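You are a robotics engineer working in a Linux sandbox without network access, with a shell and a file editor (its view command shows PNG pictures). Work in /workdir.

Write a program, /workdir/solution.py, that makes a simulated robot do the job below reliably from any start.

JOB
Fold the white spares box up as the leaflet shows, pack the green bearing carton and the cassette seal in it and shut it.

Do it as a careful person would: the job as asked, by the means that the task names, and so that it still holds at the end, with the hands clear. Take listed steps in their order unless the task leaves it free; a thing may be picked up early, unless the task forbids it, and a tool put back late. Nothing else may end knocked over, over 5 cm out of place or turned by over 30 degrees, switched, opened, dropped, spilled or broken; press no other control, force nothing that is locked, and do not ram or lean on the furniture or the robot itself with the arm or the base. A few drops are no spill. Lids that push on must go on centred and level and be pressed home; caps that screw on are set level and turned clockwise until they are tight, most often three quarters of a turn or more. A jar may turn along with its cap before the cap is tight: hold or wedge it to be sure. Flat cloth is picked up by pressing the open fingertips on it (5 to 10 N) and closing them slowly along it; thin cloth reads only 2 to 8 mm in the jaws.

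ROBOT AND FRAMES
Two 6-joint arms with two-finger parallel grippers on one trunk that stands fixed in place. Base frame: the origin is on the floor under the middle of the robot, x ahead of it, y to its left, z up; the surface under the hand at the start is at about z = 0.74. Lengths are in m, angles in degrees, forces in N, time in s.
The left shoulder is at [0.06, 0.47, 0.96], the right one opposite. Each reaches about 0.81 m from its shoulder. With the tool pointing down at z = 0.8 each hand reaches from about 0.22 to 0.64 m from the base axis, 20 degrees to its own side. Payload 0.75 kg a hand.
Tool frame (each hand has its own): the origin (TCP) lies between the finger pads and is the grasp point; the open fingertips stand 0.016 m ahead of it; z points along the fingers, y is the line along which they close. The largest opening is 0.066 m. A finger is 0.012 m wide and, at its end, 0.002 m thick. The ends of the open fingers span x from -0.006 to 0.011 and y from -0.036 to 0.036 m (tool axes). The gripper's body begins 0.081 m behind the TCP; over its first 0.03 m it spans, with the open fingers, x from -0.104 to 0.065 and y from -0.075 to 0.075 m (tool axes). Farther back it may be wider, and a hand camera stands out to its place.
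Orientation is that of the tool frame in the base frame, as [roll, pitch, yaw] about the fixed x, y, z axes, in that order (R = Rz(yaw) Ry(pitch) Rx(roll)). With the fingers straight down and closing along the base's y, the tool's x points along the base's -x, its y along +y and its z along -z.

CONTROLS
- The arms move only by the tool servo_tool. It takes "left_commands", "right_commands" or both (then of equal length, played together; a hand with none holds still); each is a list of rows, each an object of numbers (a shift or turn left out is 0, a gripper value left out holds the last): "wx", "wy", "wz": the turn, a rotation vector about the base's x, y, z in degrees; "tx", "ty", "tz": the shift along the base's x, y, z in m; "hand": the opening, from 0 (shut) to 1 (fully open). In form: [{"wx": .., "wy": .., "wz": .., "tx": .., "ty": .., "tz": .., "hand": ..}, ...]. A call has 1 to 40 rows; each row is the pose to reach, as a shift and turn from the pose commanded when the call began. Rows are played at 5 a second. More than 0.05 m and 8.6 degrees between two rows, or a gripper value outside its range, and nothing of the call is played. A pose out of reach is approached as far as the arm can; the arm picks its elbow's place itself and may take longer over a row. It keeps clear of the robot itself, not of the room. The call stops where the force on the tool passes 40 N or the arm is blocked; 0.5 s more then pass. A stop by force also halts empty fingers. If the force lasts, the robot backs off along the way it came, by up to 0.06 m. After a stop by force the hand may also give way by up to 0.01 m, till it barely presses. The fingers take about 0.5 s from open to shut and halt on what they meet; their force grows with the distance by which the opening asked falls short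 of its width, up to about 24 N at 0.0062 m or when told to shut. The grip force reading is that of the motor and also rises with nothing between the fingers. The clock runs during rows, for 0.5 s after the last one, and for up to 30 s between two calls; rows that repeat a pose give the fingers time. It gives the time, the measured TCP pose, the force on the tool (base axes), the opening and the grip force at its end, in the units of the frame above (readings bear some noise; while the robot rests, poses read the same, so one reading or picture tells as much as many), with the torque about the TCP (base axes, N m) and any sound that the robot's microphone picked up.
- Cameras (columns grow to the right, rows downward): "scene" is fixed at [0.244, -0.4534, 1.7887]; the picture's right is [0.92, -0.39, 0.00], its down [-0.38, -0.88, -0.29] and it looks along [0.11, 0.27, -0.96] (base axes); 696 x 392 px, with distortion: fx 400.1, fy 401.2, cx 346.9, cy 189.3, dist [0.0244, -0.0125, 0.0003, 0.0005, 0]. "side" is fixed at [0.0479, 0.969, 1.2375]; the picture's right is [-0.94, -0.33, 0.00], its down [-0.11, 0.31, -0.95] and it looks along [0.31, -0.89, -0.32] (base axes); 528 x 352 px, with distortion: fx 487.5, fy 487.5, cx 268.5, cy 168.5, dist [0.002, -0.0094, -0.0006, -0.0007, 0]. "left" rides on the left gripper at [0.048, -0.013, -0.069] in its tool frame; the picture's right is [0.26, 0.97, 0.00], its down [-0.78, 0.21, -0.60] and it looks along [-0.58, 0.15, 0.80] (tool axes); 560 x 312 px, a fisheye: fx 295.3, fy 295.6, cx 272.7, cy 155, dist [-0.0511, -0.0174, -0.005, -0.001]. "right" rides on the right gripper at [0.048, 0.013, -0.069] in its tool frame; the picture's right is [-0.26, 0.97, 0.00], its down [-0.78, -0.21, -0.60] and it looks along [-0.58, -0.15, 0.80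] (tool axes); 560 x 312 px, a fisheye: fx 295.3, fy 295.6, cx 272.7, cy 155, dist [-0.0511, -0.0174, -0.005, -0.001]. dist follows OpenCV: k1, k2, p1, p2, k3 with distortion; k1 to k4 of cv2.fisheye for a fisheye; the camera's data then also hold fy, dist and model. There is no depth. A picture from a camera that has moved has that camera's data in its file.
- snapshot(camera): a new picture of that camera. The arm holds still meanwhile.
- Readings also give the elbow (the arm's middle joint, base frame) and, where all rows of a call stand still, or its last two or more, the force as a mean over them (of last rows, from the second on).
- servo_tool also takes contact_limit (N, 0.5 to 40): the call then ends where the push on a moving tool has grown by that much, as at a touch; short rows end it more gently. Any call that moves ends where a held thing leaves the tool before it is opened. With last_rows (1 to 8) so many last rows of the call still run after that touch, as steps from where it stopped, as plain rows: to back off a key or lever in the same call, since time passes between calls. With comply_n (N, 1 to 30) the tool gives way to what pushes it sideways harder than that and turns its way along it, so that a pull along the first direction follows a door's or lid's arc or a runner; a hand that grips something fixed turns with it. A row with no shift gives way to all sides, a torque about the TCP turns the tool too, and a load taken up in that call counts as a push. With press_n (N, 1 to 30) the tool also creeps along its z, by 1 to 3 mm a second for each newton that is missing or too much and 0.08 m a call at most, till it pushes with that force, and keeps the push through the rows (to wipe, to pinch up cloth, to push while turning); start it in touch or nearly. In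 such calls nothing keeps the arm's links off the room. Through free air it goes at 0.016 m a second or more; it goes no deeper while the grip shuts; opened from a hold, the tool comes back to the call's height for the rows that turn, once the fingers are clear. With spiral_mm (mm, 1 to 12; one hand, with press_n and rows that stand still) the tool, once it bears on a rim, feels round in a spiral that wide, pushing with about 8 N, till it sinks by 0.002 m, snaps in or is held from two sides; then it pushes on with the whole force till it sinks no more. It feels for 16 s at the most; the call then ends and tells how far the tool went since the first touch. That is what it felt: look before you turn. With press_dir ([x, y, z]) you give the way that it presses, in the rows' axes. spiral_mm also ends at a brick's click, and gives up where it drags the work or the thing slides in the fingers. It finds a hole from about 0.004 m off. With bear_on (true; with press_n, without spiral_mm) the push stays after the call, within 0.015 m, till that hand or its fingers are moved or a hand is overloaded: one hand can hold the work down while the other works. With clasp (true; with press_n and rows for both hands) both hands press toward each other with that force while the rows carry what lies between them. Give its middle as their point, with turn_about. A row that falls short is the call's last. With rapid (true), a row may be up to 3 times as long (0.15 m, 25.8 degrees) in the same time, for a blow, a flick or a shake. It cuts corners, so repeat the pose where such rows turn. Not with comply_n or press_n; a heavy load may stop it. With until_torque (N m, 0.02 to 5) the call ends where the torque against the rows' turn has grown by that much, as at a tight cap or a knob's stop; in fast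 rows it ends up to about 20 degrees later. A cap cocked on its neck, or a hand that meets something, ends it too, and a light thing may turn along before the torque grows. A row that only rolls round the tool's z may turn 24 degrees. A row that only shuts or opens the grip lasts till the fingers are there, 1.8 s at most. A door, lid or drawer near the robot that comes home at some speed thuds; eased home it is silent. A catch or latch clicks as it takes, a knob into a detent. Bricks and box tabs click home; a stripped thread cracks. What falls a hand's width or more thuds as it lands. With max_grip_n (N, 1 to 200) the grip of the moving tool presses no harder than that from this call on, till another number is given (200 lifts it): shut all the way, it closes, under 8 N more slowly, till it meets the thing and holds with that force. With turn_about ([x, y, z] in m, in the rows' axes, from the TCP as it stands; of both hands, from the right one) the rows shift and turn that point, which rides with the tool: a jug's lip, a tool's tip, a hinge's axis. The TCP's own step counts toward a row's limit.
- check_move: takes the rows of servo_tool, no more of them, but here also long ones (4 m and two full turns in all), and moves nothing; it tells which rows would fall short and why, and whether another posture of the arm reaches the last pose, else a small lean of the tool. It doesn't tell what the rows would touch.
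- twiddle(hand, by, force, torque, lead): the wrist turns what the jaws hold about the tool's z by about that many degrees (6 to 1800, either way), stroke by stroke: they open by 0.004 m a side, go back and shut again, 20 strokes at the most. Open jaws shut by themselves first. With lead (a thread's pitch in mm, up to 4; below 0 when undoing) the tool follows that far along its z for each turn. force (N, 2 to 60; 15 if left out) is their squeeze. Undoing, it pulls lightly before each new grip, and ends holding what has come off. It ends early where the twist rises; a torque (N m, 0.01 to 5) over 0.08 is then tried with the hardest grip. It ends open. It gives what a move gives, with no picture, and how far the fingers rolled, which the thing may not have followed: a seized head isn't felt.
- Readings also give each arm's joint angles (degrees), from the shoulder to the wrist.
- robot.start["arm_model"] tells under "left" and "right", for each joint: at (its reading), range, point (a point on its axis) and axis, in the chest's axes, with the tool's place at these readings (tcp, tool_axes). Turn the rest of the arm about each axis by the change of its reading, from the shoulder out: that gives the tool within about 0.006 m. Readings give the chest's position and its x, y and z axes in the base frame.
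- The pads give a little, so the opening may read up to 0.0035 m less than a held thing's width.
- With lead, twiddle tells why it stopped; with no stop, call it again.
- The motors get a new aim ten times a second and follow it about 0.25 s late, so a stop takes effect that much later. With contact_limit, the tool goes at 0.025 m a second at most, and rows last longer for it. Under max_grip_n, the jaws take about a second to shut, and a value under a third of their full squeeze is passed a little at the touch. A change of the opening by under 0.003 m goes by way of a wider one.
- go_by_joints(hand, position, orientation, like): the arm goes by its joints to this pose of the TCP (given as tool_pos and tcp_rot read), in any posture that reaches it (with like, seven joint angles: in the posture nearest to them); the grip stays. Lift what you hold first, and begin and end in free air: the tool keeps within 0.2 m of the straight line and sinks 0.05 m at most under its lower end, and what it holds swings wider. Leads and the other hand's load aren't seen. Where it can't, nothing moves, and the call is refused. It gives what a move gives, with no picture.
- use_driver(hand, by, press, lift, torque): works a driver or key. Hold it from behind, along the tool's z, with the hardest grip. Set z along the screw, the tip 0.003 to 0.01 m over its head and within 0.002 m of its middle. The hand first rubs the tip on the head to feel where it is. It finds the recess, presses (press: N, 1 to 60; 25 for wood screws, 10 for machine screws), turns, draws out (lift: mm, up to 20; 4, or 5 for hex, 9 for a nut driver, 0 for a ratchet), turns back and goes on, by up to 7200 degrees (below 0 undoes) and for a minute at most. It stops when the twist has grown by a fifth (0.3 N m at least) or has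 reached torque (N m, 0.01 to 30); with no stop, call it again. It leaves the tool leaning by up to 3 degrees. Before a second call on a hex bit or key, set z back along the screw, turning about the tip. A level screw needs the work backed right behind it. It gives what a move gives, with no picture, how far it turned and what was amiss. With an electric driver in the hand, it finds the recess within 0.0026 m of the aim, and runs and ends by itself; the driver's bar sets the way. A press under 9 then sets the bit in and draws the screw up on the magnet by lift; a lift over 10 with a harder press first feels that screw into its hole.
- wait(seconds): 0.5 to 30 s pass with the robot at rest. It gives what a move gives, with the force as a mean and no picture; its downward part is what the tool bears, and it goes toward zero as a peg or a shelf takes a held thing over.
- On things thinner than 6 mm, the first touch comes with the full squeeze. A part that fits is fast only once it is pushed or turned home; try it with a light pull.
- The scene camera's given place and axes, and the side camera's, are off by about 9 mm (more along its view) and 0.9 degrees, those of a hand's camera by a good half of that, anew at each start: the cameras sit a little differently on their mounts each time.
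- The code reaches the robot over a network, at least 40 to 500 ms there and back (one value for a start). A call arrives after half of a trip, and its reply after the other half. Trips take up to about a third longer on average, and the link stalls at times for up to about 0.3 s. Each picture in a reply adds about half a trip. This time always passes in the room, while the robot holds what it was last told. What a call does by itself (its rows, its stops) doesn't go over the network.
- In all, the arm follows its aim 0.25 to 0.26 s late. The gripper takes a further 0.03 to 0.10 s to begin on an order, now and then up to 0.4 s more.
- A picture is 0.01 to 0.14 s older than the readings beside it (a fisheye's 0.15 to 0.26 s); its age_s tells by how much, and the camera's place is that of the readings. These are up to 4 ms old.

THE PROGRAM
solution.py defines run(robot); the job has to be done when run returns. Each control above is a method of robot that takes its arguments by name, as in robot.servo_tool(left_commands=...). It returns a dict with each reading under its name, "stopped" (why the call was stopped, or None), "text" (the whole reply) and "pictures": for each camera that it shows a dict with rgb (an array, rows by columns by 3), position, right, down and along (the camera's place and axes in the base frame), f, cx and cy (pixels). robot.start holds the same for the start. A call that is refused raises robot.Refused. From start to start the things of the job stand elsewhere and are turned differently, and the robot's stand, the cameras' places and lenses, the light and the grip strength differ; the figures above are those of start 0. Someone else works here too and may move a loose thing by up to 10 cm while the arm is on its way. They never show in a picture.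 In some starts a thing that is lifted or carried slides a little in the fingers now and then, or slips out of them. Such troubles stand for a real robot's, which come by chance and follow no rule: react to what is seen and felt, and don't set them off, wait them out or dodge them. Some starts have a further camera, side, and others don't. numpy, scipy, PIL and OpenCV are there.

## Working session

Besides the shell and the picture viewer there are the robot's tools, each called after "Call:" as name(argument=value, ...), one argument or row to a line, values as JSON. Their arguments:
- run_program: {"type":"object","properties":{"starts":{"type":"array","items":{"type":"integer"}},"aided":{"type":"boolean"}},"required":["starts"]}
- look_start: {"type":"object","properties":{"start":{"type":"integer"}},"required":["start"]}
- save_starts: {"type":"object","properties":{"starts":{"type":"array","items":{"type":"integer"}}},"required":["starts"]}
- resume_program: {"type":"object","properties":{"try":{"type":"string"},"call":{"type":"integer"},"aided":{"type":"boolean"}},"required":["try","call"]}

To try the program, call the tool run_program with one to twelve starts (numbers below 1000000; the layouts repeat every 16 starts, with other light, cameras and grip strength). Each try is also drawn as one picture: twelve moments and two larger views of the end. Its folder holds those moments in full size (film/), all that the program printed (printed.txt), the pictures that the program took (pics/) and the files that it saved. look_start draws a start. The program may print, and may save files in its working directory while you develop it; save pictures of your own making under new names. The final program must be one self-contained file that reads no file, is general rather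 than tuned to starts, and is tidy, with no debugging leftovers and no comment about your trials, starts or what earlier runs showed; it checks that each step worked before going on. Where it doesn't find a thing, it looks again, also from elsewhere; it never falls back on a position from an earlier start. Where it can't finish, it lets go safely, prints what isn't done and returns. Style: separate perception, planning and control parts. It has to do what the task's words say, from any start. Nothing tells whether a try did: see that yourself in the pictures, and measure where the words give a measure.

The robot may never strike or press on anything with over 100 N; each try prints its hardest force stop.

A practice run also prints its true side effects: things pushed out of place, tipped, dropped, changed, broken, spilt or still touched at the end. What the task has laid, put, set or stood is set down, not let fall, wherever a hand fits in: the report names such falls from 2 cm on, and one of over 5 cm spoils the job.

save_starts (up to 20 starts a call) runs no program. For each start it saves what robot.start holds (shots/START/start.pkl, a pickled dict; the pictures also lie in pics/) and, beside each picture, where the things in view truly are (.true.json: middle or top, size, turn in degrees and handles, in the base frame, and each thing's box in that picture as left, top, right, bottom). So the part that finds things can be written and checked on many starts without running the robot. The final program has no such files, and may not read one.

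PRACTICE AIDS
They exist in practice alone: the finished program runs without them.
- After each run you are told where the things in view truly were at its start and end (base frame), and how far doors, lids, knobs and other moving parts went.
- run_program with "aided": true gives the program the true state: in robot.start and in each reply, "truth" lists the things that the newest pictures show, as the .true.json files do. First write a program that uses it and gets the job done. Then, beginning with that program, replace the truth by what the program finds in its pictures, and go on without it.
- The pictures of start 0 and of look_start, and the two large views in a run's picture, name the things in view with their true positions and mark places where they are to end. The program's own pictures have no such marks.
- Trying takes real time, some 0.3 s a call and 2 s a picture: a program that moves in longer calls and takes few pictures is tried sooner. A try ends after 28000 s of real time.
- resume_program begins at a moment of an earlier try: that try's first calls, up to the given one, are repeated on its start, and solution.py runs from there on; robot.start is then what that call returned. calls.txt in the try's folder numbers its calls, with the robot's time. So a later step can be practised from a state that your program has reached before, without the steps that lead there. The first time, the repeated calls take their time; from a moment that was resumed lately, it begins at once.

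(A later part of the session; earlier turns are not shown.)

Call:
run_program(
  starts=[11,2,4,13],
  aided=true,
)

```text
start 11: the program ran to its end; ended at 892 s after 307 calls; force stops 0; side effects: none; picture: runs/047_start11/film.png
truly, at the start (base frame, m): white spares box middle [0.476, -0.253, 0.741], turned 171.0 degrees; green bearing carton middle [0.411, 0.088, 0.754], turned -12.0 degrees; white spares box inside top [0.475, -0.254, 0.743], turned 171.0 degrees; cassette seal middle [0.436, 0.18, 0.752], turned 165.0 degrees; white spares box back wall middle [0.455, -0.378, 0.741], turned to -0.0 degrees (shut 90.0, open 0.0); white spares box right side middle [0.356, -0.233, 0.741], turned to 0.0 degrees (shut 90.0, open 0.0); white spares box right back ear middle [0.335, -0.357, 0.741], turned to 0.0 degrees (shut 90.0, open 0.0); white spares box left side middle [0.596, -0.273, 0.741], turned to 0.0 degrees (shut 90.0, open 0.0); white spares box left back ear middle [0.575, -0.397, 0.741], turned to 0.0 degrees (shut 90.0, open 0.0); white spares box lid middle [0.435, -0.498, 0.741], turned to 0.0 degrees (shut 90.0, open 0.0); white spares box front wall middle [0.496, -0.128, 0.741], turned to -0.0 degrees (shut 90.0, open 0.0); blue order tray middle [0.423, 0.134, 0.746], turned -15.0 degrees; white spares box right lid wing middle [0.324, -0.483, 0.741], turned to 0.0 degrees (shut 90.0, open 0.0); white spares box right front ear middle [0.377, -0.107, 0.741], turned to -0.0 degrees (shut 90.0, open 0.0); white spares box wall top middle [0.501, -0.1, 0.741], turned to -0.0 degrees (shut 90.0, open 0.0); white spares box left lid wing middle [0.545, -0.519, 0.741], turned to 0.0 degrees (shut 90.0, open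 0.0)
truly, at the end (base frame, m): white spares box middle [0.404, -0.238, 0.741], turned 179.0 degrees; green bearing carton middle [0.411, 0.088, 0.754], turned -12.0 degrees; white spares box inside top [0.404, -0.24, 0.743], turned 179.0 degrees; cassette seal middle [0.436, 0.18, 0.752], turned 165.0 degrees; white spares box right lid wing middle [0.29, -0.489, 0.742], turned to 1.0 degrees (shut 90.0, open 0.0); teal t-shirt middle [0.423, 0.452, 0.794], its own corners (two of the hem, then the upper outer ends) [[0.483, 0.459, 0.746], [0.472, 0.485, 0.745], [0.504, 0.453, 0.758], [0.461, 0.548, 0.783]], the middle of its top edge [0.403, 0.502, 0.848], 10% lying open; white spares box lid flap middle [0.401, -0.604, 0.742], turned to 0.0 degrees (shut 90.0, open 0.0); white spares box lid middle [0.402, -0.487, 0.742], turned to -0.1 degrees (shut 90.0, open 0.0); white spares box right back ear middle [0.332, -0.334, 0.77], turned to 94.0 degrees (shut 90.0, open 0.0); white spares box back wall middle [0.403, -0.365, 0.742], turned to 0.1 degrees (shut 90.0, open 0.0); white spares box left lid wing middle [0.514, -0.491, 0.742], turned to 1.1 degrees (shut 90.0, open 0.0); grey laundry tote middle [0.53, 0.44, 0.782], turned 180.0 degrees; white spares box left back ear middle [0.478, -0.339, 0.772], turned to 86.6 degrees (shut 90.0, open 0.0); white spares box right side middle [0.305, -0.237, 0.766], turned to 82.6 degrees (shut 90.0, open 0.0); red t-shirt middle [0.64, 0.431, 0.796], its own corners (two of the hem, then the upper outer ends) [[0.701, 0.368, 0.745], [0.694, 0.415, 0.746], [0.643, 0.55, 0.745], [0.736, 0.431, 0.745]], the middle of its top edge [0.634, 0.498, 0.817], 12% lying open
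truly, parts that move: white spares box back wall turns from 90 (shut) to 0 (open) degrees: -0 at the start, -0.1 to 13 on the way, 0.1 at the end; white spares box right side turns from 90 (shut) to 0 (open) degrees: 0 at the start, -0.1 to 138.5 on the way, 82.6 at the end; white spares box right back ear turns from 90 (shut) to 0 (open) degrees: 0 at the start, -6.1 to 162.8 on the way, 94 at the end; white spares box left side turns from 90 (shut) to 0 (open) degrees: 0 at the start, -0.1 to 136.8 on the way, 77.4 at the end; white spares box left back ear turns from 90 (shut) to 0 (open) degrees: 0 at the start, -3.6 to 150.6 on the way, 86.6 at the end; white spares box lid turns from 90 (shut) to 0 (open) degrees: 0 at the start, -0.3 to 0.1 on the way, -0.1 at the end; white spares box front wall turns from 90 (shut) to 0 (open) degrees: -0 at the start, -0 to 89.4 on the way, 49.5 at the end; white spares box right lid wing turns from 90 (shut) to 0 (open) degrees: 0 at the start, 0 to 1.4 on the way, 1 at the end
404.3 -235.4    0.5] err [-2.7  2.6  0.5] 0.1s
 267    mv | l [ 36 191   3] e[-1.   2.3 -1.9] F[ 1 -3 20] w0  [407 -238 742 0 0]
 270  est s0.97/219 r0.59/81 box [ 404.  -235.     0.6] err [-3.   3.   0.6] 0.1s
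 273    mv | r [-72 135  33] e[0.5 0.1 0.7] F[-5 -8  2] w0 near=81 nfe=84 [407 -238 742 0 0]
 277  est s0.83/284 box [ 403.3 -232.5    0.9] err [-3.7  2.5  0.9] near=68~2.1T81 nfe=89~2.0(0.62) 0.4s
 279  est s0.83/284 r0.78/117 box [ 403.1 -232.5    0.9] err [-3.9  2.5  0.9] near=69~2.0T81 nfe=89~1.3(0.67) 0.6s
 282  est s0.83/284 r0.65/211 box [ 403.  -232.7    0.9] err [-4.   2.3  0.9] near=69~2.0T81 nfe=87~2.0(0.41) 0.7s
== 8 raise the front wall: call 283 t=826
        side_grip right room 4 tilt 3 to -0 br -90 tip [-102.  -30.   70.] near:4(b3) joints:18(b0) (0.1s)
 286  est s0.92/262 r0.38/53 box [ 403.2 -232.7    0.9] err [-3.8  2.3  0.9] near=69~2.0T81 0.1s
        side_grip right room 4 tilt 3 to 0 br -90 tip [-102.  -30.   70.] near:4(b3) joints:18(b0) (0.0s)
 288    mv | r [-97 -31  20] e[ 0.8 -1.1 -0.1] F[-4 -4  2] w2 near=86 [406 -235 742 0 0]
 291  est s0.91/257 l0.79/126 box [ 403.1 -232.4    0.7] err [-3.9  2.6  0.7] near=69~2.0T87 0.1s
 294    mv | r [-96 -31  50] e[ 1.2 -0.5 -0.2] F[-1  0 -7] w2 | l [-81 191  28] e[-0.7 -1.7  0.7] F[-4  5  5] w66 near=79 [406 -234 759 0 8]
 295    mv | l [-80 163  28] e[-0.3 -1.4  0.2] F[-4  8  3] w66  [406 -234 759 0 8]
 296    mv | l [-80 163  40] e[-0.2 -1.3 -2. ] F[ 4 -5 -7] w60 | r [-99 -34  20] e[-1.2 -2.9 -0.4] F[ 1  1 14] w2 front=13 inner=5 near=87 rim=6 [404 -238 741 -1 0]
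 298    mv | l [-79 145  78] e[ 0.9 -1.7 -0.2] F[ 7 -9 -5] w48 far=77 front=50 inner=1 rim=1 [404 -238 741 -1 0]
 300    mv | r [-99 -34  16] e[-1.8 -3.4 -4. ] F[1 1 0] w30 near=83 [404 -238 741 -1 0]
 304  est s0.73/282 box [ 401.5 -235.6   -0.2] err [-2.5  2.4  0.8] front=47~1.6(0.58) rim=7~1.9(0.47) inner=4~2.4(0.45) near=69~2.9T83 0.5s
 306  est s0.72/282 r0.73/143 box [ 401.1 -235.4   -0.2] err [-2.9  2.6  0.8] front=49~0.9(0.64) rim=1~1.7(0.61) inner=3~1.8(0.61) near=70~2.7T83 0.9s
Stopped: asked to stop. Not done: raise the front wall; roll the inner wall over until its tabs click; crease the lid; raise the back wall; fold in the far wing; fold in the near wing; fold in the flap; pack the bearing carton; pack the cassette seal; shut the lid.
END call 307 t 892.1 {'front': 49, 'rim': 1, 'inner': 3, 'back': 0, 'lid': 0, 'flap': 0, 'far': 82, 'ffe': 79, 'fbe': 85, 'fw': 0, 'near': 70, 'nfe': 87, 'nbe': 92, 'nw': 0}

start 2: the program ran to its end; ended at 587 s after 196 calls; force stops 1, the hardest at 40 N; side effects: none; picture: runs/047_start2/film.png
truly, at the start (base frame, m): white spares box middle [0.404, -0.057, 0.741], turned -151.0 degrees; green bearing carton middle [0.59, 0.235, 0.754], turned 68.0 degrees; white spares box inside top [0.404, -0.058, 0.743], turned -151.0 degrees; cassette seal middle [0.503, 0.275, 0.752], turned -115.0 degrees; white spares box right side middle [0.297, -0.116, 0.741], turned to 0.0 degrees (shut 90.0, open 0.0); white spares box right front ear middle [0.236, -0.004, 0.741], turned to -0.0 degrees (shut 90.0, open 0.0); white spares box front wall middle [0.342, 0.054, 0.741], turned to -0.0 degrees (shut 90.0, open 0.0); white spares box inner wall middle [0.315, 0.103, 0.741], turned to 0.0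 degrees (shut 90.0, open 0.0); white spares box wall top middle [0.328, 0.079, 0.741], turned to -0.0 degrees (shut 90.0, open 0.0); blue order tray middle [0.547, 0.255, 0.746], turned 65.0 degrees; white spares box left front ear middle [0.448, 0.114, 0.741], turned to -0.0 degrees (shut 90.0, open 0.0); white spares box right back ear middle [0.359, -0.226, 0.741], turned to 0.0 degrees (shut 90.0, open 0.0); teal t-shirt middle [0.422, 0.553, 0.794], its own corners (two of the hem, then the upper outer ends) [[0.482, 0.559, 0.746], [0.471, 0.585, 0.745], [0.503, 0.553, 0.758], [0.461, 0.648, 0.783]], the middle of its top edge [0.403, 0.602, 0.848], 10% lying open; white spares box back wall middle [0.465, -0.168, 0.741], turned to -0.0 degrees (shut 90.0, open 0.0); white spares box left side middle [0.51, 0.002, 0.741], turned to 0.0 degrees (shut 90.0, open 0.0); grey laundry tote middle [0.53, 0.54, 0.782], turned -180.0 degrees
truly, at the end (base frame, m): white spares box middle [0.425, -0.226, 0.741], turned 157.0 degrees; green bearing carton middle [0.59, 0.235, 0.754], turned 68.0 degrees; white spares box inside top [0.424, -0.228, 0.743], turned 157.0 degrees; cassette seal middle [0.503, 0.275, 0.752], turned -115.0 degrees; white spares box lid flap middle [0.28, -0.562, 0.742], turned to 0.1 degrees (shut 90.0, open 0.0); teal t-shirt middle [0.422, 0.553, 0.794], its own corners (two of the hem, then the upper outer ends) [[0.482, 0.559, 0.746], [0.471, 0.585, 0.745], [0.503, 0.553, 0.758], [0.461, 0.648, 0.783]], the middle of its top edge [0.403, 0.602, 0.848], 10% lying open; white spares box lid middle [0.326, -0.454, 0.742], turned to -0.0 degrees (shut 90.0, open 0.0); white spares box right lid wing middle [0.222, -0.413, 0.742], turned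 to 1.2 degrees (shut 90.0, open 0.0); white spares box left lid wing middle [0.428, -0.501, 0.742], turned to 1.1 degrees (shut 90.0, open 0.0); white spares box back wall middle [0.374, -0.343, 0.742], turned to 0.0 degrees (shut 90.0, open 0.0); white spares box left back ear middle [0.47, -0.383, 0.765], turned to -0.0 degrees (shut 90.0, open 0.0); grey laundry tote middle [0.53, 0.54, 0.782], turned -180.0 degrees; white spares box right back ear middle [0.265, -0.295, 0.752], turned to 0.1 degrees (shut 90.0, open 0.0); red t-shirt middle [0.64, 0.531, 0.796], its own corners (two of the hem, then the upper outer ends) [[0.701, 0.468, 0.745], [0.694, 0.516, 0.746], [0.643, 0.65, 0.745], [0.735, 0.531, 0.745]], the middle of its top edge [0.634, 0.599, 0.817], 12% lying open
truly, parts that move: white spares box right side turns from 90 (shut) to 0 (open) degrees: 0 at the start, 0 to 47.2 on the way, 24.1 at the end; white spares box right front ear turns from 90 (shut) to 0 (open) degrees: -0 at the start, -0 to 0.9 on the way, 0.4 at the end; white spares box front wall turns from 90 (shut) to 0 (open) degrees: -0 at the start, -0 to 4.2 on the way, 0.1 at the end; white spares box inner wall turns from 90 (shut) to 0 (open) degrees: 0 at the start, 0 to 0.2 on the way, 0.2 at the end; white spares box wall top turns from 90 (shut) to 0 (open) degrees: -0 at the start, -0.2 to -0 on the way, -0.2 at the end; white spares box left front ear turns from 90 (shut) to 0 (open) degrees: -0 at the start, -0.1 to 1 on the way, -0.1 at the end; white spares box right back ear turns from 90 (shut) to 0 (open) degrees: 0 at the start, 0 to 0.2 on the way, 0.1 at the end; white spares box back wall turns from 90 (shut) to 0 (open) degrees: -0 at the start, -0.7 to 12.2 on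 the way, 0 at the end
424 -234 742 -24 0]
 143  est s0.92/317 box [ 429.4 -227.5  -23.1] err [7.4 5.5 0.9] far=61~1.6(0.79)T70 0.4s
 145  est s0.91/315 r0.98/127 box [ 429.7 -227.2  -23.1] err [7.7 5.8 0.9] far=70~0.7(0.84)T70 0.2s
 149  est s0.89/267 l0.97/36 box [ 429.3 -227.2  -23. ] err [7.3 5.8 1. ] 0.1s
 157  est s0.93/218 r0.96/83 box [ 429.4 -227.4  -23. ] err [7.4 5.6 1. ] 0.1s
 160    mv | l [-73 178   3] e[-1.3  0.  -2. ] F[ 2 -2 12] w0 | r [   3 -123    4] e[3.1 1.9 1.5] F[ 0  1 26] w0  [422 -233 741 -24 0]
   ! 161 stopped in row 5 (right hand): the force on the tool passed its limit at 40 N (t []
setback: stopped in row 5 (right hand): the force on the tool passed its limit at 40 N (the readings are from after the stop); the commanded pose is now the measured one
 162    mv | l [-81 171   4] e[1.2 1.6 0.5] F[-1  0 -1] w16  [423 -235 742 -22 0]
 164    mv | r [   7 -125    5] e[0.8 0.1 0.1] F[ 1  0 -1] w16  [423 -234 742 -22 0]
 168  est s0.91/314 box [ 429.8 -228.4  -21.7] err [6.8 5.6 0.3] 0.1s
 171  est s0.92/261 r1.00/68 box [ 429.7 -228.5  -21.7] err [6.7 5.5 0.3] 0.1s
 175    mv | r [98 -1 33] e[ 0.9 -1.2 -1.8] F[-9 -4  1] w4 far=78 [424 -232 751 -24 5]
 176    mv | r [98 -1 33] e[ 0.8 -0.8 -1.8] F[-6 -2  1] w30 far=72 fw=1 [424 -232 742 -23 0]
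 179  est s0.89/317 box [ 430.7 -226.3  -22.9] err [7.7 5.7 0.1] far=62~1.8(0.59) 0.4s
 181  est s0.90/314 r0.97/129 box [ 430.8 -226.2  -22.8] err [7.8 5.8 0.2] far=72~0.7(0.78) 0.2s
 185  est s0.90/264 r1.00/69 box [ 430.7 -226.3  -22.9] err [7.7 5.7 0.1] 0.1s
 189    mv | r [99 -1 35] e[ 2.1 -0.5  0.7] F[-8 -4  2] w5 far=78 [421 -226 742 -23 0]
 190    mv | r [98  1 35] e[1.1 0.7 0.8] F[-6 -3  1] w30 far=73 [425 -226 741 -23 0]
 193  est s0.92/314 box [ 431.9 -220.9  -22.8] err [6.9 5.1 0.2] far=75~1.5(0.76) 0.1s
 195  est s0.92/314 r0.98/109 box [ 431.9 -220.7  -22.8] err [6.9 5.3 0.2] far=74~0.9(0.87) 0.1s
Stopped: five tries were not enough to raise the far side. Not done: raise the far side; raise the near side; fold in the far back ear; fold in the near back ear; fold in the far front ear; fold in the near front ear; raise the front wall; roll the inner wall over until its tabs click; crease the lid; raise the back wall; fold in the far wing; fold in the near wing; fold in the flap; pack the bearing carton; pack the cassette seal; shut the lid.
END call 196 t 587.2 {'front': 0, 'rim': 0, 'inner': 0, 'back': 0, 'lid': 0, 'flap': 0, 'far': 74, 'ffe': 0, 'fbe': 0, 'fw': 1, 'near': 22, 'nfe': 0, 'nbe': 0, 'nw': 0}

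start 4: the program ran to its end; ended at 944 s after 313 calls; force stops 0; side effects: none; picture: runs/047_start4/film.png
truly, at the start (base frame, m): white spares box middle [0.414, -0.09, 0.741], turned 140.0 degrees; green bearing carton middle [0.505, 0.299, 0.754], turned 95.0 degrees; white spares box inside top [0.413, -0.092, 0.743], turned 140.0 degrees; cassette seal middle [0.409, 0.296, 0.752], turned -88.0 degrees; white spares box right side middle [0.321, -0.012, 0.741], turned to 0.0 degrees (shut 90.0, open 0.0); white spares box right back ear middle [0.24, -0.109, 0.741], turned to 0.0 degrees (shut 90.0, open 0.0); white spares box back wall middle [0.333, -0.188, 0.741], turned to -0.0 degrees (shut 90.0, open 0.0); white spares box right front ear middle [0.403, 0.085, 0.741], turned to 0.0 degrees (shut 90.0, open 0.0); white spares box right lid wing middle [0.167, -0.212, 0.741], turned to 0.0 degrees (shut 90.0, open 0.0); white spares box front wall middle [0.495, 0.007, 0.741], turned to -0.0 degrees (shut 90.0, open 0.0); white spares box lid middle [0.255, -0.281, 0.741], turned to -0.0 degrees (shut 90.0, open 0.0); white spares box wall top middle [0.514, 0.029, 0.741], turned to -0.0 degrees (shut 90.0, open 0.0); white spares box left side middle [0.508, -0.168, 0.741], turned to -0.0 degrees (shut 90.0, open 0.0); white spares box left back ear middle [0.427, -0.265, 0.741], turned to 0.0 degrees (shut 90.0, open 0.0); white spares box inner wall middle [0.532, 0.05, 0.741], turned to -0.0 degrees (shut 90.0, open 0.0); white spares box left lid wing middle [0.339, -0.355, 0.741], turned to 0.0 degrees (shut 90.0, open 0.0)
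truly, at the end (base frame, m): white spares box middle [0.41, -0.23, 0.741], turned -180.0 degrees; green bearing carton middle [0.505, 0.299, 0.754], turned 95.0 degrees; white spares box inside top [0.41, -0.231, 0.743], turned -180.0 degrees; cassette seal middle [0.409, 0.296, 0.752], turned -88.0 degrees; teal t-shirt middle [0.422, 0.553, 0.794], its own corners (two of the hem, then the upper outer ends) [[0.482, 0.559, 0.746], [0.471, 0.585, 0.745], [0.503, 0.553, 0.758], [0.461, 0.648, 0.783]], the middle of its top edge [0.403, 0.602, 0.848], 10% lying open; white spares box right lid wing middle [0.3, -0.482, 0.742], turned to 0.9 degrees (shut 90.0, open 0.0); white spares box lid flap middle [0.412, -0.595, 0.742], turned to 0.1 degrees (shut 90.0, open 0.0); white spares box lid middle [0.412, -0.478, 0.742], turned to -0.1 degrees (shut 90.0, open 0.0); white spares box right back ear middle [0.339, -0.33, 0.77], turned to 85.9 degrees (shut 90.0, open 0.0); white spares box back wall middle [0.411, -0.356, 0.742], turned to 0.1 degrees (shut 90.0, open 0.0); grey laundry tote middle [0.53, 0.54, 0.782], turned -180.0 degrees; white spares box left lid wing middle [0.523, -0.481, 0.742], turned to 1.1 degrees (shut 90.0, open 0.0); white spares box left back ear middle [0.487, -0.33, 0.773], turned to 85.5 degrees (shut 90.0, open 0.0); white spares box right side middle [0.31, -0.23, 0.766], turned to 82.7 degrees (shut 90.0, open 0.0); blue order tray middle [0.457, 0.298, 0.746], turned 92.0 degrees; red t-shirt middle [0.64, 0.531, 0.796], its own corners (two of the hem, then the upper outer ends) [[0.701, 0.468, 0.745], [0.694, 0.516, 0.746], [0.643, 0.65, 0.745], [0.735, 0.531, 0.745]], the middle of its top edge [0.634, 0.599, 0.817], 12% lying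 open
truly, parts that move: white spares box right side turns from 90 (shut) to 0 (open) degrees: 0 at the start, 0 to 139.1 on the way, 82.7 at the end; white spares box right back ear turns from 90 (shut) to 0 (open) degrees: 0 at the start, -6.8 to 123.4 on the way, 85.9 at the end; white spares box back wall turns from 90 (shut) to 0 (open) degrees: -0 at the start, -0.4 to 12.7 on the way, 0.1 at the end; white spares box right front ear turns from 90 (shut) to 0 (open) degrees: 0 at the start, -6.8 to 105 on the way, 80.3 at the end; white spares box right lid wing turns from 90 (shut) to 0 (open) degrees: 0 at the start, 0 to 1.4 on the way, 0.9 at the end; white spares box front wall turns from 90 (shut) to 0 (open) degrees: -0 at the start, -0.1 to 86.1 on the way, 47.2 at the end; white spares box lid turns from 90 (shut) to 0 (open) degrees: -0 at the start, -0.2 to 0.3 on the way, -0.1 at the end; white spares box wall top turns from 90 (shut) to 0 (open) degrees: -0 at the start, -0.5 to 6.6 on the way, 1.4 at the end
-0.5 -5.  -0.9] ffe=81~1.4(0.79) 0.2s
 272  est s0.88/370 r0.91/127 box [ 409.6 -233.     1.1] err [-0.4 -5.  -0.9] ffe=79~1.0(0.87) 0.2s
== 7 fold in the near front ear: call 273 t=820
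        pin left room 1 tilt 30 to -77 br 64 tip [ 70. 187.   5.] other:1(b20) joints:6(b0) (0.3s)
 276  est s0.87/359 l1.00/39 box [ 409.6 -232.7    1.1] err [-0.4 -4.7 -0.9] 0.1s
 279    mv | l [ 72 186   6] e[ 2.3 -1.6  0.3] F[ 4 -6 27] w0  [410 -229 742 1 0]
 282  est s0.88/313 r0.63/60 box [ 410.  -233.7    0.9] err [-0.  -4.7 -0.1] 0.1s
 286    mv | r [-63 133  26] e[ 2.   0.6 -0. ] F[-6 -8  1] w0 near=81 nfe=75 [410 -229 742 1 0]
 290  est s0.89/379 box [ 409.8 -230.8    1.2] err [-0.2 -4.8 -0.8] nfe=78~1.8(0.85) 0.1s
 290    cassette seal by scene: False q0.20 [ 0.2138 -0.3911  0.    ] true ([0.409, 0.296, 0.752], -88.0)
 292  est s0.89/379 r1.00/111 box [ 409.8 -230.8    1.2] err [-0.2 -4.8 -0.8] nfe=77~1.1(0.92) 0.1s
== 8 raise the front wall: call 293 t=889
 296  est s0.94/291 r0.87/67 box [ 409.9 -230.8    1.2] err [-0.1 -4.8 -0.8] 0.1s
 298    mv | r [-97 -31  19] e[ 0.1 -0.9 -1.1] F[-4 -2  3] w2 near=87 [411 -226 742 2 0]
 301  est s0.93/269 l0.84/124 box [ 411.1 -230.5    0.8] err [-0.9 -4.5 -0.2] near=80~0.7T87 0.1s
 303    mv | r [-96 -30  50] e[2.1 1.1 0.2] F[-1  1 -6] w2 | l [-78 193  28] e[2.1 0.4 0.6] F[-3  5  4] w66 near=79 [411 -224 759 2 8]
 304    mv | l [-79 165  29] e[0.7 0.4 1.5] F[-5  7  4] w66  [411 -224 760 2 8]
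 305    mv | l [-80 165  43] e[0.1 0.9 0.7] F[ 3 -4 -8] w60 | r [-100  -33   19] e[-1.5 -2.3 -1.4] F[-1  0 12] w2 front=12 inner=5 near=87 rim=6 [409 -229 741 1 0]
 307    mv | l [-78 147  80] e[2.2 0.7 1.1] F[ 7 -9 -4] w49 far=75 front=47 inner=1 nfe=84 rim=1 [410 -230 741 0 0]
 309    mv | r [-100  -34   16] e[-1.6 -3.2 -3.9] F[-1 -1 -1] w30 near=83 nfe=80 [410 -230 741 0 0]
 313  est s0.86/378 box [ 409.7 -234.6   -0.2] err [-0.3 -4.6 -0.2] front=50~1.2(0.84) rim=0~1.8(0.79) inner=0~2.1(0.79) 0.1s
 313    cassette seal by scene: False q0.20 [ 0.2138 -0.3911  0.    ] true ([0.409, 0.296, 0.752], -88.0)
Stopped: asked to stop. Not done: raise the front wall; roll the inner wall over until its tabs click; crease the lid; raise the back wall; fold in the far wing; fold in the near wing; fold in the flap; pack the bearing carton; pack the cassette seal; shut the lid.
END call 313 t None {'front': 50, 'rim': 0, 'inner': 0, 'back': 0, 'lid': 0, 'flap': 0, 'far': 78, 'ffe': 80, 'fbe': 84, 'fw': 0, 'near': 82, 'nfe': 79, 'nbe': 85, 'nw': 0}

start 13: the program ran to its end; ended at 740 s after 260 calls; force stops 0; side effects: none; picture: runs/047_start13/film.png
truly, at the start (base frame, m): white spares box middle [0.493, -0.195, 0.741], turned -162.0 degrees; green bearing carton middle [0.456, 0.095, 0.754], turned -37.0 degrees; white spares box inside top [0.494, -0.197, 0.743], turned -162.0 degrees; cassette seal middle [0.518, 0.168, 0.752], turned 140.0 degrees; white spares box right side middle [0.377, -0.233, 0.741], turned to 0.0 degrees (shut 90.0, open 0.0); white spares box right back ear middle [0.416, -0.353, 0.741], turned to 0.0 degrees (shut 90.0, open 0.0); white spares box right front ear middle [0.338, -0.111, 0.741], turned to -0.0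 degrees (shut 90.0, open 0.0); white spares box back wall middle [0.532, -0.316, 0.741], turned to -0.0 degrees (shut 90.0, open 0.0); white spares box inner wall middle [0.437, -0.021, 0.741], turned to 0.0 degrees (shut 90.0, open 0.0); white spares box front wall middle [0.454, -0.075, 0.741], turned to -0.0 degrees (shut 90.0, open 0.0); blue order tray middle [0.487, 0.131, 0.746], turned -40.0 degrees; white spares box wall top middle [0.445, -0.048, 0.741], turned to -0.0 degrees (shut 90.0, open 0.0); white spares box left side middle [0.609, -0.158, 0.741], turned to 0.0 degrees (shut 90.0, open 0.0); white spares box right lid wing middle [0.464, -0.469, 0.741], turned to 0.0 degrees (shut 90.0, open 0.0); white spares box left back ear middle [0.647, -0.278, 0.741], turned to 0.0 degrees (shut 90.0, open 0.0); white spares box lid middle [0.569, -0.432, 0.741], turned to 0.0 degrees (shut 90.0, open 0.0)
truly, at the end (base frame, m): white spares box middle [0.469, -0.214, 0.741], turned 161.0 degrees; green bearing carton middle [0.456, 0.095, 0.754], turned -37.0 degrees; white spares box inside top [0.469, -0.216, 0.743], turned 161.0 degrees; cassette seal middle [0.518, 0.168, 0.752], turned 140.0 degrees; white spares box lid flap middle [0.351, -0.56, 0.742], turned to 0.0 degrees (shut 90.0, open 0.0); white spares box right lid wing middle [0.282, -0.416, 0.742], turned to 0.1 degrees (shut 90.0, open 0.0); white spares box lid middle [0.389, -0.449, 0.741], turned to 0.0 degrees (shut 90.0, open 0.0); teal t-shirt middle [0.523, 0.452, 0.794], its own corners (two of the hem, then the upper outer ends) [[0.583, 0.459, 0.746], [0.572, 0.485, 0.745], [0.604, 0.453, 0.758], [0.561, 0.548, 0.783]], the middle of its top edge [0.503, 0.502, 0.848],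 10% lying open; white spares box left lid wing middle [0.493, -0.488, 0.742], turned to 1.4 degrees (shut 90.0, open 0.0); white spares box right back ear middle [0.33, -0.3, 0.765], turned to -0.9 degrees (shut 90.0, open 0.0); white spares box back wall middle [0.428, -0.334, 0.741], turned to -0.0 degrees (shut 90.0, open 0.0); white spares box left back ear middle [0.524, -0.366, 0.766], turned to -0.9 degrees (shut 90.0, open 0.0)
truly, parts that move: white spares box right side turns from 90 (shut) to 0 (open) degrees: 0 at the start, -0.1 to 97 on the way, 73.8 at the end; white spares box right back ear turns from 90 (shut) to 0 (open) degrees: 0 at the start, -0.9 to 0.2 on the way, -0.9 at the end; white spares box right front ear turns from 90 (shut) to 0 (open) degrees: -0 at the start, -0.8 to 0.9 on the way, -0.8 at the end; white spares box back wall turns from 90 (shut) to 0 (open) degrees: -0 at the start, -2.3 to 11 on the way, -0 at the end; white spares box inner wall turns from 90 (shut) to 0 (open) degrees: 0 at the start, 0 to 0.3 on the way, 0.1 at the end; white spares box front wall turns from 90 (shut) to 0 (open) degrees: -0 at the start, -0.1 to 7.9 on the way, 0 at the end; white spares box wall top turns from 90 (shut) to 0 (open) degrees: -0 at the start, -0.2 to -0 on the way, -0.1 at the end; white spares box left side turns from 90 (shut) to 0 (open) degrees: 0 at the start, 0 to 137.6 on the way, 80.4 at the end
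 466.7 -219.8  -18.4] err [-4.3  1.2  0.6] near=67~0.8(0.69)T67 0.4s
 206  est s0.99/216 r1.00/78 box [ 466.8 -219.9  -18.4] err [-4.2  1.1  0.6] 0.1s
 211    mv | r [-97 -40  34] e[-0.3  0.3 -0.7] F[6 4 1] w5 near=78 [478 -219 742 -19 0]
 212    mv | r [-98 -40  34] e[-0.6  0.4 -0.4] F[ 5  5 -4] w30 near=72 [472 -217 742 -19 0]
 215  est s0.95/299 box [ 469.4 -215.9  -18.6] err [-4.6  1.1  0.4] near=68~0.8(0.71) 0.4s
 218  est s1.00/215 r0.99/80 box [ 469.5 -216.   -18.6] err [-4.5  1.   0.4] 0.1s
 222    mv | r [-97 -43  33] e[ 0.4 -3.4 -1.7] F[7 4 0] w4 near=79 [479 -213 747 -19 3]
 223    mv | r [-97 -43  33] e[-0.3 -3.1 -1.7] F[2 1 0] w30 near=70 [478 -213 742 -19 0]
 226  est s0.96/299 box [ 474.6 -212.   -19.2] err [-4.4  1.  -0.2] near=70~0.8(0.79) 0.4s
 229  est s0.93/175 r0.94/49 box [ 475.  -212.   -19.2] err [-4.   1.  -0.2] 0.1s
 233    mv | r [ 95 -23  15] e[-2.6 -2.8 -5.2] F[6 3 0] w2 far=86 [477 -212 742 -19 0]
 234    mv | r [ 82 -33  16] e[-2.2 -1.1 -3.6] F[12  5  0] w2  [461 -220 743 -18 1]
 235    mv | r [ 95 -21  17] e[-2.2 -1.2 -3.2] F[ 5  2 -5] w30 far=82 [461 -220 742 -18 0]
 238  est s0.93/299 box [ 456.9 -218.2  -18.2] err [-4.1  1.8 -0.2] 0.1s
 241  est s0.99/215 r1.00/80 box [ 457.  -218.4  -18.2] err [-4.   1.6 -0.2] 0.1s
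 245    mv | r [-97 -43  32] e[-0.1 -2.8 -2.2] F[ 6  5 -5] w4 near=80 [463 -216 750 -18 4]
 246    mv | r [-98 -43  32] e[-0.5 -2.7 -2.2] F[1 1 0] w30 near=72 [462 -216 742 -18 0]
 249  est s0.96/299 box [ 459.5 -214.6  -18.3] err [-4.5  1.4 -0.3] near=72~0.8(0.79)T72 0.1s
 252  est s1.00/214 r0.99/81 box [ 459.7 -214.7  -18.2] err [-4.3  1.3 -0.2] 0.1s
 256    mv | r [-98 -41  35] e[-1.1 -1.4  1. ] F[ 6  4 -1] w4 near=82 [469 -214 741 -19 0]
 257    mv | r [-99 -42  36] e[-1.5 -1.8  1.3] F[-2 -2  1] w30 near=74 [469 -214 741 -19 0]
 260  est s0.96/301 box [ 465.  -212.7  -18.7] err [-4.   1.3  0.3] near=74~0.8(0.82) 0.3s
Stopped: five tries were not enough to raise the near side. Not done: raise the near side; fold in the far back ear; fold in the near back ear; fold in the far front ear; fold in the near front ear; raise the front wall; roll the inner wall over until its tabs click; crease the lid; raise the back wall; fold in the far wing; fold in the near wing; fold in the flap; pack the bearing carton; pack the cassette seal; shut the lid.
END call 260 t None {'front': 0, 'rim': 0, 'inner': 0, 'back': 0, 'lid': 0, 'flap': 0, 'far': 83, 'ffe': 0, 'fbe': 0, 'fw': 0, 'near': 74, 'nfe': 0, 'nbe': 0, 'nw': 0}
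```

```bash
cd /workdir; cut -c1-200 runs/047_start11/printed.txt | head -150
```

```text
  17  est s1.00/266 box [ 472.  -250.8   -8.7] err [-4.   2.2  0.3] 0.1s
  17    bearing carton by scene: True q0.45 [ 0.4062  0.0888 -9.    ] true ([0.411, 0.088, 0.754], -12.0)
  17    cassette seal by scene: True q0.22 [0.4264 0.178  0.    ] true ([0.436, 0.18, 0.752], 165.0)
== 0 crease the near side: call 17 t=0
  20  est s1.00/226 l0.88/85 box [ 471.9 -250.9   -8.6] err [-4.1  2.1  0.4] 0.2s
  25  est s0.99/206 r0.87/61 box [ 471.5 -250.2   -8.6] err [-4.5  2.8  0.4] 0.1s
  27    mv | l [-71 175   7] e[ 1.2 -1.   1.8] F[-1  1 12] w0 | r [  -1 -126    3] e[-0.5 -0.8  0.5] F[ 3  0 22] w0  [476 -253 741 -9 0]
  32  est s1.00/277 box [ 425.9 -231.   -17.7] err [-4.1  2.   0.3] 0.1s
  35  est s1.00/232 l0.80/106 box [ 426.3 -230.7  -17.8] err [-3.7  2.3  0.2] 0.1s
  41    mv | l [-108   82    7] e[0.5 0.3 1.9] F[ 5 -9 19] w0  [430 -232 742 -18 0]
  44  est s1.00/181 r0.80/86 box [ 425.7 -229.1  -17.8] err [-3.3  1.9  0.2] 0.1s
  47    mv | r [123  62   7] e[ 0.5 -2.   2.1] F[-11  -5  10] w65  [429 -231 742 -18 0]
  48    mv | r [73 93 12] e[-40.7  29.    5.2] F[ 8  4 -2] w66  [427 -231 742 -19 0]
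  50    mv | r [ 20 121  65] e[-48.3  28.2   2.3] F[-9 -6  3] w66  [427 -230 742 -18 0]
  52    mv | r [120  70  10] e[-3.1  6.6  4. ] F[-13  -4   4] w66  [434 -231 742 -20 0]
  56  est s1.00/278 box [ 430.9 -228.5  -19.5] err [-4.1  2.5  0.5] near=0~2.5(0.97) 0.1s
  58  est s1.00/278 r0.98/90 box [ 431.6 -227.3  -19.5] err [-3.4  3.7  0.5] near=0~1.4(0.98) 0.2s
  60  est s1.00/278 r0.86/118 box [ 431.5 -227.8  -19.5] err [-3.5  3.2  0.5] near=1~0.7(0.88) 0.2s
  64  est s1.00/234 l0.82/111 box [ 431.6 -227.6  -19.4] err [-3.4  3.4  0.6] 0.1s
  67    mv | l [-107   82    7] e[ 0.9 -0.3  2.1] F[ 2 -3 23] w0  [434 -229 742 -20 0]
  70  est s1.00/183 r0.81/85 box [ 430.7 -225.7  -19.4] err [-3.3  3.3  0.6] 0.1s
  72    mv | r [122  60   7] e[-1.  -3.6  1.9] F[-15  -7  16] w64  [434 -228 742 -20 0]
  73    mv | r [113  64  10] e[-0.9 -0.1  3.1] F[20 -4 -5] w66  [433 -228 742 -20 0]
  75    mv | r [104  69  73] e[-2.7  5.2  8.8] F[ 0 -9  4] w66 back=3 far=2 front=4 near=15 [431 -224 766 -19 15]
  77    mv | r [123  65   7] e[-0.   0.8  1.3] F[-15  -4   4] w66 back=-0 front=1 near=18 [423 -214 741 -15 0]
  81  est s0.99/289 box [ 420.6 -211.5  -14.4] err [-2.4  2.5  0.6] near=14~1.4(0.97)T18 0.1s
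  83  est s0.99/288 r0.81/188 box [ 419.8 -211.5  -14.4] err [-3.2  2.5  0.6] near=16~1.0(0.98)T18 0.2s
== 1 crease the far side: call 84 t=239
  87  est s1.00/244 l0.90/83 box [ 420.  -211.6  -14.5] err [-3.   2.4  0.5] 0.1s
  92  est s0.99/183 r0.98/58 box [ 419.8 -211.9  -14.4] err [-3.2  2.1  0.6] 0.1s
  94    mv | l [-69 174   7] e[ 2.6 -2.9  2.4] F[ 1 -1 12] w0 | r [   1 -126    3] e[ 0.5 -1.3  0.6] F[ 1  0 23] w0  [423 -214 741 -15 0]
  99  est s0.99/268 box [ 429.9 -235.3  -16.9] err [-3.1  2.7  0.1] 0.1s
 102  est s1.00/221 r0.81/48 box [ 430.3 -235.1  -16.8] err [-2.7  2.9  0.2] 0.1s
 104    mv | r [111  90   3] e[-0.4 -1.8  0.4] F[-3  0 25] w0 far=0 [434 -237 742 -17 0]
        tip_up left room 5 tilt 46 to -26 br -90 tip [-104.   79.   24.] joints:5(b0) other:33(b23) (0.0s)
 108  est s0.98/199 l0.89/159 box [ 430.8 -234.9  -16.9] err [-3.2  2.1  0.1] 0.2s
 113    mv | l [-100   78   78] e[-3.8 -1.  -2. ] F[-1 -2  3] w66 back=2 far=11 front=3 near=26 [436 -239 760 -17 11]
 115    mv | l [-130   79   25] e[0.1 0.2 0.2] F[  4 -12  -7] w66 back=-0 far=18 front=1 near=24 [440 -239 741 -18 0]
 120  est s0.99/268 box [ 437.2 -236.6  -17.6] err [-2.8  2.4  0.4] far=6~2.4(0.97) near=21~1.2(0.97)T24 0.1s
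 122  est s0.93/268 r0.82/132 box [ 436.3 -236.6  -17.5] err [-3.7  2.4  0.5] far=16~0.9(0.84) near=22~1.2(0.76)T24 0.2s
== 2 raise the far side: call 123 t=350
 126  est s0.90/227 r1.00/67 box [ 436.4 -236.7  -17.4] err [-3.6  2.3  0.6] 0.1s
 130    mv | r [97  0 39] e[-0.1  0.2  0.2] F[-8 -2  0] w3 far=85 [438 -239 744 -18 2]
 131    mv | r [97  0 40] e[0.2 0.1 0.8] F[-10  -4   0] w31 far=81 [438 -239 742 -18 0]
 134  est s0.88/254 box [ 434.3 -236.7  -17.4] err [-3.7  2.3  0.6] far=84~1.0(0.94) 0.1s
== 3 raise the near side: call 134 t=0
 137  est s0.99/223 r0.88/60 box [ 434.4 -236.6  -17.4] err [-3.6  2.4  0.6] 0.1s
 141    mv | r [-98   0  33] e[-1.4  0.1 -1.4] F[ 6  5 -4] w4 near=81 [439 -234 746 -18 3]
 142    mv | r [-99   0  33] e[-1.6 -0.1 -1.2] F[ 3  2 -5] w30 near=69 [439 -234 741 -18 0]
 145  est s0.96/243 box [ 437.9 -232.5  -17.9] err [-4.1  1.5  0.1] near=66~0.8(0.97)T66 0.4s
 148  est s0.99/217 r0.92/51 box [ 438.1 -232.3  -17.8] err [-3.9  1.7  0.2] 0.1s
 152    mv | r [-96  -1  34] e[ 0.8 -1.2 -0.7] F[ 6  6 -4] w4 near=79 [445 -230 747 -18 3]
 153    mv | r [-96  -2  34] e[ 0.7 -1.8 -0.7] F[ 4  3 -5] w30 near=70 [445 -230 741 -18 0]
 156  est s0.83/288 box [ 441.6 -228.8  -17.6] err [-3.4  2.2  0.4] near=70~0.8(0.60)T70 0.3s
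 159  est s0.96/218 r0.94/54 box [ 441.7 -228.6  -17.6] err [-3.3  2.4  0.4] 0.1s
 163    mv | r [-96  -2  35] e[ 0.8 -2.4  0.3] F[ 7  5 -5] w4 near=85 [447 -230 742 -18 0]
 164    mv | r [-97  -2  35] e[ 0.1 -2.1  0.4] F[ 5  4 -4] w30 near=82 [447 -230 742 -18 0]
 167  est s0.93/304 box [ 443.2 -228.   -17.6] err [-3.8  2.   0.4] near=83~0.7(0.98)T82 0.1s
== 4 fold in the far back ear: call 167 t=0
 170  est s0.97/237 r0.88/42 box [ 443.5 -228.   -17.6] err [-3.5  2.   0.4] 0.1s
 177    mv | r [-98 -23  18] e[-0.8 -2.6 -2.3] F[-4 -3  2] w2 near=86 [446 -229 742 -18 0]
 178    mv | r [-117  -72   18] e[-1.7 -2.3 -2. ] F[ 6  5 -3] w2  [411 -241 742 -1 0]
 179    mv | r [-101  -22   18] e[-3.  -2.4 -2. ] F[ 2  2 -5] w30 near=82 [411 -241 741 -1 0]
 182  est s0.98/297 box [ 406.9 -239.4   -0.4] err [-4.1  1.6  0.6] 0.1s
 185  est s0.98/260 l0.65/89 box [ 407.1 -239.4   -0.4] err [-3.9  1.6  0.6] 0.1s
 188    mv | l [-68 186   6] e[ 0.3 -0.3  1.4] F[-1  2 20] w0  [410 -241 742 -1 0]
 191  est s0.96/257 r0.94/66 box [ 407.  -238.9   -0.5] err [-3.   2.1  0.5] 0.1s
 194    mv | r [  60 -124   25] e[ 0.2 -0.6 -1.4] F[-9 -2  2] w0 far=76 fbe=87 [409 -241 742 -1 0]
 198  est s0.98/312 box [ 403.6 -234.    -0.6] err [-3.4  2.   0.4] fbe=86~1.8(0.85)T87 0.1s
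 200  est s0.98/312 r0.83/153 box [ 403.5 -233.6   -0.6] err [-3.5  2.4  0.4] fbe=85~1.2(0.88)T87 0.2s
 203  est s0.98/313 r0.94/145 box [ 403.4 -233.9   -0.6] err [-3.6  2.1  0.4] fbe=86~1.0(0.91)T87 0.2s
== 5 fold in the near back ear: call 204 t=596
 207  est s0.97/275 l0.81/78 box [ 403.6 -233.4   -0.6] err [-3.4  2.6  0.4] 0.1s
 212    mv | l [-67 188   5] e[0.5 2.2 1. ] F[ 2 -5 23] w0  [407 -236 742 -1 0]
 215  est s0.97/261 r0.85/147 box [ 403.4 -233.9   -0.5] err [-3.6  2.1  0.5] 0.1s
 218    mv | r [ -62 -128   25] e[-0.9  0.4 -1.8] F[ 7  3 -4] w0 near=69 nbe=94 [422 -230 742 3 0]
 222  est s0.72/316 box [ 415.3 -226.5    4.2] err [-5.7  2.5  1.2] near=75~1.4T69 nbe=94~1.8(0.85)T94 0.4s
 224  est s0.83/320 r0.92/178 box [ 417.  -226.     3.7] err [-4.   3.   0.7] nbe=93~1.0(0.94)T94 0.2s
== 6 fold in the far front ear: call 225 t=650
 228  est s0.82/275 r1.00/49 box [ 417.8 -225.9    3.7] err [-3.2  3.1  0.7] 0.1s
 233    mv | r [ 96 -21  16] e[-2.  -1.5 -3.6] F[12  7 -1] w2 far=86 [418 -229 742 4 0]
 234    mv | r [ 86 -40  16] e[-1.2 -0.5 -3.7] F[12  5  0] w2  [411 -243 742 0 0]
 235    mv | r [ 96 -21  17] e[-1.3 -1.1 -3.3] F[ 6  2 -5] w30 far=81 [411 -243 741 0 0]
 238  est s0.92/262 box [ 407.4 -240.2    0.7] err [-3.6  2.8  0.7] 0.1s
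 241  est s0.99/230 l0.85/62 box [ 407.2 -240.1    0.7] err [-3.8  2.9  0.7] 0.1s
 244    mv | l [-69 185   6] e[-0.5 -0.9  0.7] F[ 2 -2 19] w0  [411 -243 742 0 0]
 247  est s0.97/190 r0.42/12 box [ 407.4 -239.3    0.7] err [-2.6  2.7  0.7] 0.1s
 250    mv | r [ 67 135  26] e[ 0.1 -2.1  0.6] F[-7 -7  2] w0 ffe=77 [410 -243 742 0 0]
 254  est s0.99/272 box [ 404.3 -235.6    0.5] err [-2.7  2.4  0.5] ffe=82~2.2(0.69) 0.3s
 256  est s0.99/272 r0.65/92 box [ 404.3 -235.2    0.6] err [-2.7  2.8  0.6] ffe=80~1.9(0.62) 0.6s
 258  est s0.99/272 r0.95/119 box [ 404.4 -235.3    0.5] err [-2.6  2.7  0.5] ffe=80~1.1(0.84) 0.1s
== 7 fold in the near front ear: call 259 t=752
 262  est s0.98/260 l0.98/64 box [ 404.3 -235.4    0.5] err [-2.7  2.6  0.5] 0.1s
 267    mv | l [ 36 191   3] e[-1.   2.3 -1.9] F[ 1 -3 20] w0  [407 -238 742 0 0]
 270  est s0.97/219 r0.59/81 box [ 404.  -235.     0.6] err [-3.   3.   0.6] 0.1s
 273    mv | r [-72 135  33] e[0.5 0.1 0.7] F[-5 -8  2] w0 near=81 nfe=84 [407 -238 742 0 0]
 277  est s0.83/284 box [ 403.3 -232.5    0.9] err [-3.7  2.5  0.9] near=68~2.1T81 nfe=89~2.0(0.62) 0.4s
 279  est s0.83/284 r0.78/117 box [ 403.1 -232.5    0.9] err [-3.9  2.5  0.9] near=69~2.0T81 nfe=89~1.3(0.67) 0.6s
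 282  est s0.83/284 r0.65/211 box [ 403.  -232.7    0.9] err [-4.   2.3  0.9] near=69~2.0T81 nfe=87~2.0(0.41) 0.7s
== 8 raise the front wall: call 283 t=826
        side_grip right room 4 tilt 3 to -0 br -90 tip [-102.  -30.   70.] near:4(b3) joints:18(b0) (0.1s)
 286  est s0.92/262 r0.38/53 box [ 403.2 -232.7    0.9] err [-3.8  2.3  0.9] near=69~2.0T81 0.1s
        side_grip right room 4 tilt 3 to 0 br -90 tip [-102.  -30.   70.] near:4(b3) joints:18(b0) (0.0s)
 288    mv | r [-97 -31  20] e[ 0.8 -1.1 -0.1] F[-4 -4  2] w2 near=86 [406 -235 742 0 0]
 291  est s0.91/257 l0.79/126 box [ 403.1 -232.4    0.7] err [-3.9  2.6  0.7] near=69~2.0T87 0.1s
 294    mv | r [-96 -31  50] e[ 1.2 -0.5 -0.2] F[-1  0 -7] w2 | l [-81 191  28] e[-0.7 -1.7  0.7] F[-4  5  5] w66 near=79 [406 -234 759 0 8]
 295    mv | l [-80 163  28] e[-0.3 -1.4  0.2] F[-4  8  3] w66  [406 -234 759 0 8]
 296    mv | l [-80 163  40] e[-0.2 -1.3 -2. ] F[ 4 -5 -7] w60 | r [-99 -34  20] e[-1.2 -2.9 -0.4] F[ 1  1 14] w2 front=13 inner=5 near=87 rim=6 [404 -238 741 -1 0]
 298    mv | l [-79 145  78] e[ 0.9 -1.7 -0.2] F[ 7 -9 -5] w48 far=77 front=50 inner=1 rim=1 [404 -238 741 -1 0]
 300    mv | r [-99 -34  16] e[-1.8 -3.4 -4. ] F[1 1 0] w30 near=83 [404 -238 741 -1 0]
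 304  est s0.73/282 box [ 401.5 -235.6   -0.2] err [-2.5  2.4  0.8] front=47~1.6(0.58) rim=7~1.9(0.47) inner=4~2.4(0.45) near=69~2.9T83 0.5s
 306  est s0.72/282 r0.73/143 box [ 401.1 -235.4   -0.2] err [-2.9  2.6  0.8] front=49~0.9(0.64) rim=1~1.7(0.61) inner=3~1.8(0.61) near=70~2.7T83 0.9s
Stopped: asked to stop. Not done: raise the front wall; roll the inner wall over until its tabs click; crease the lid; raise the back wall; fold in the far wing; fold in the near wing; fold in the fla
END call 307 t 892.1 {'front': 49, 'rim': 1, 'inner': 3, 'back': 0, 'lid': 0, 'flap': 0, 'far': 82, 'ffe': 79, 'fbe': 85, 'fw': 0, 'near': 70, 'nfe': 87, 'nbe': 92, 'nw': 0}
```

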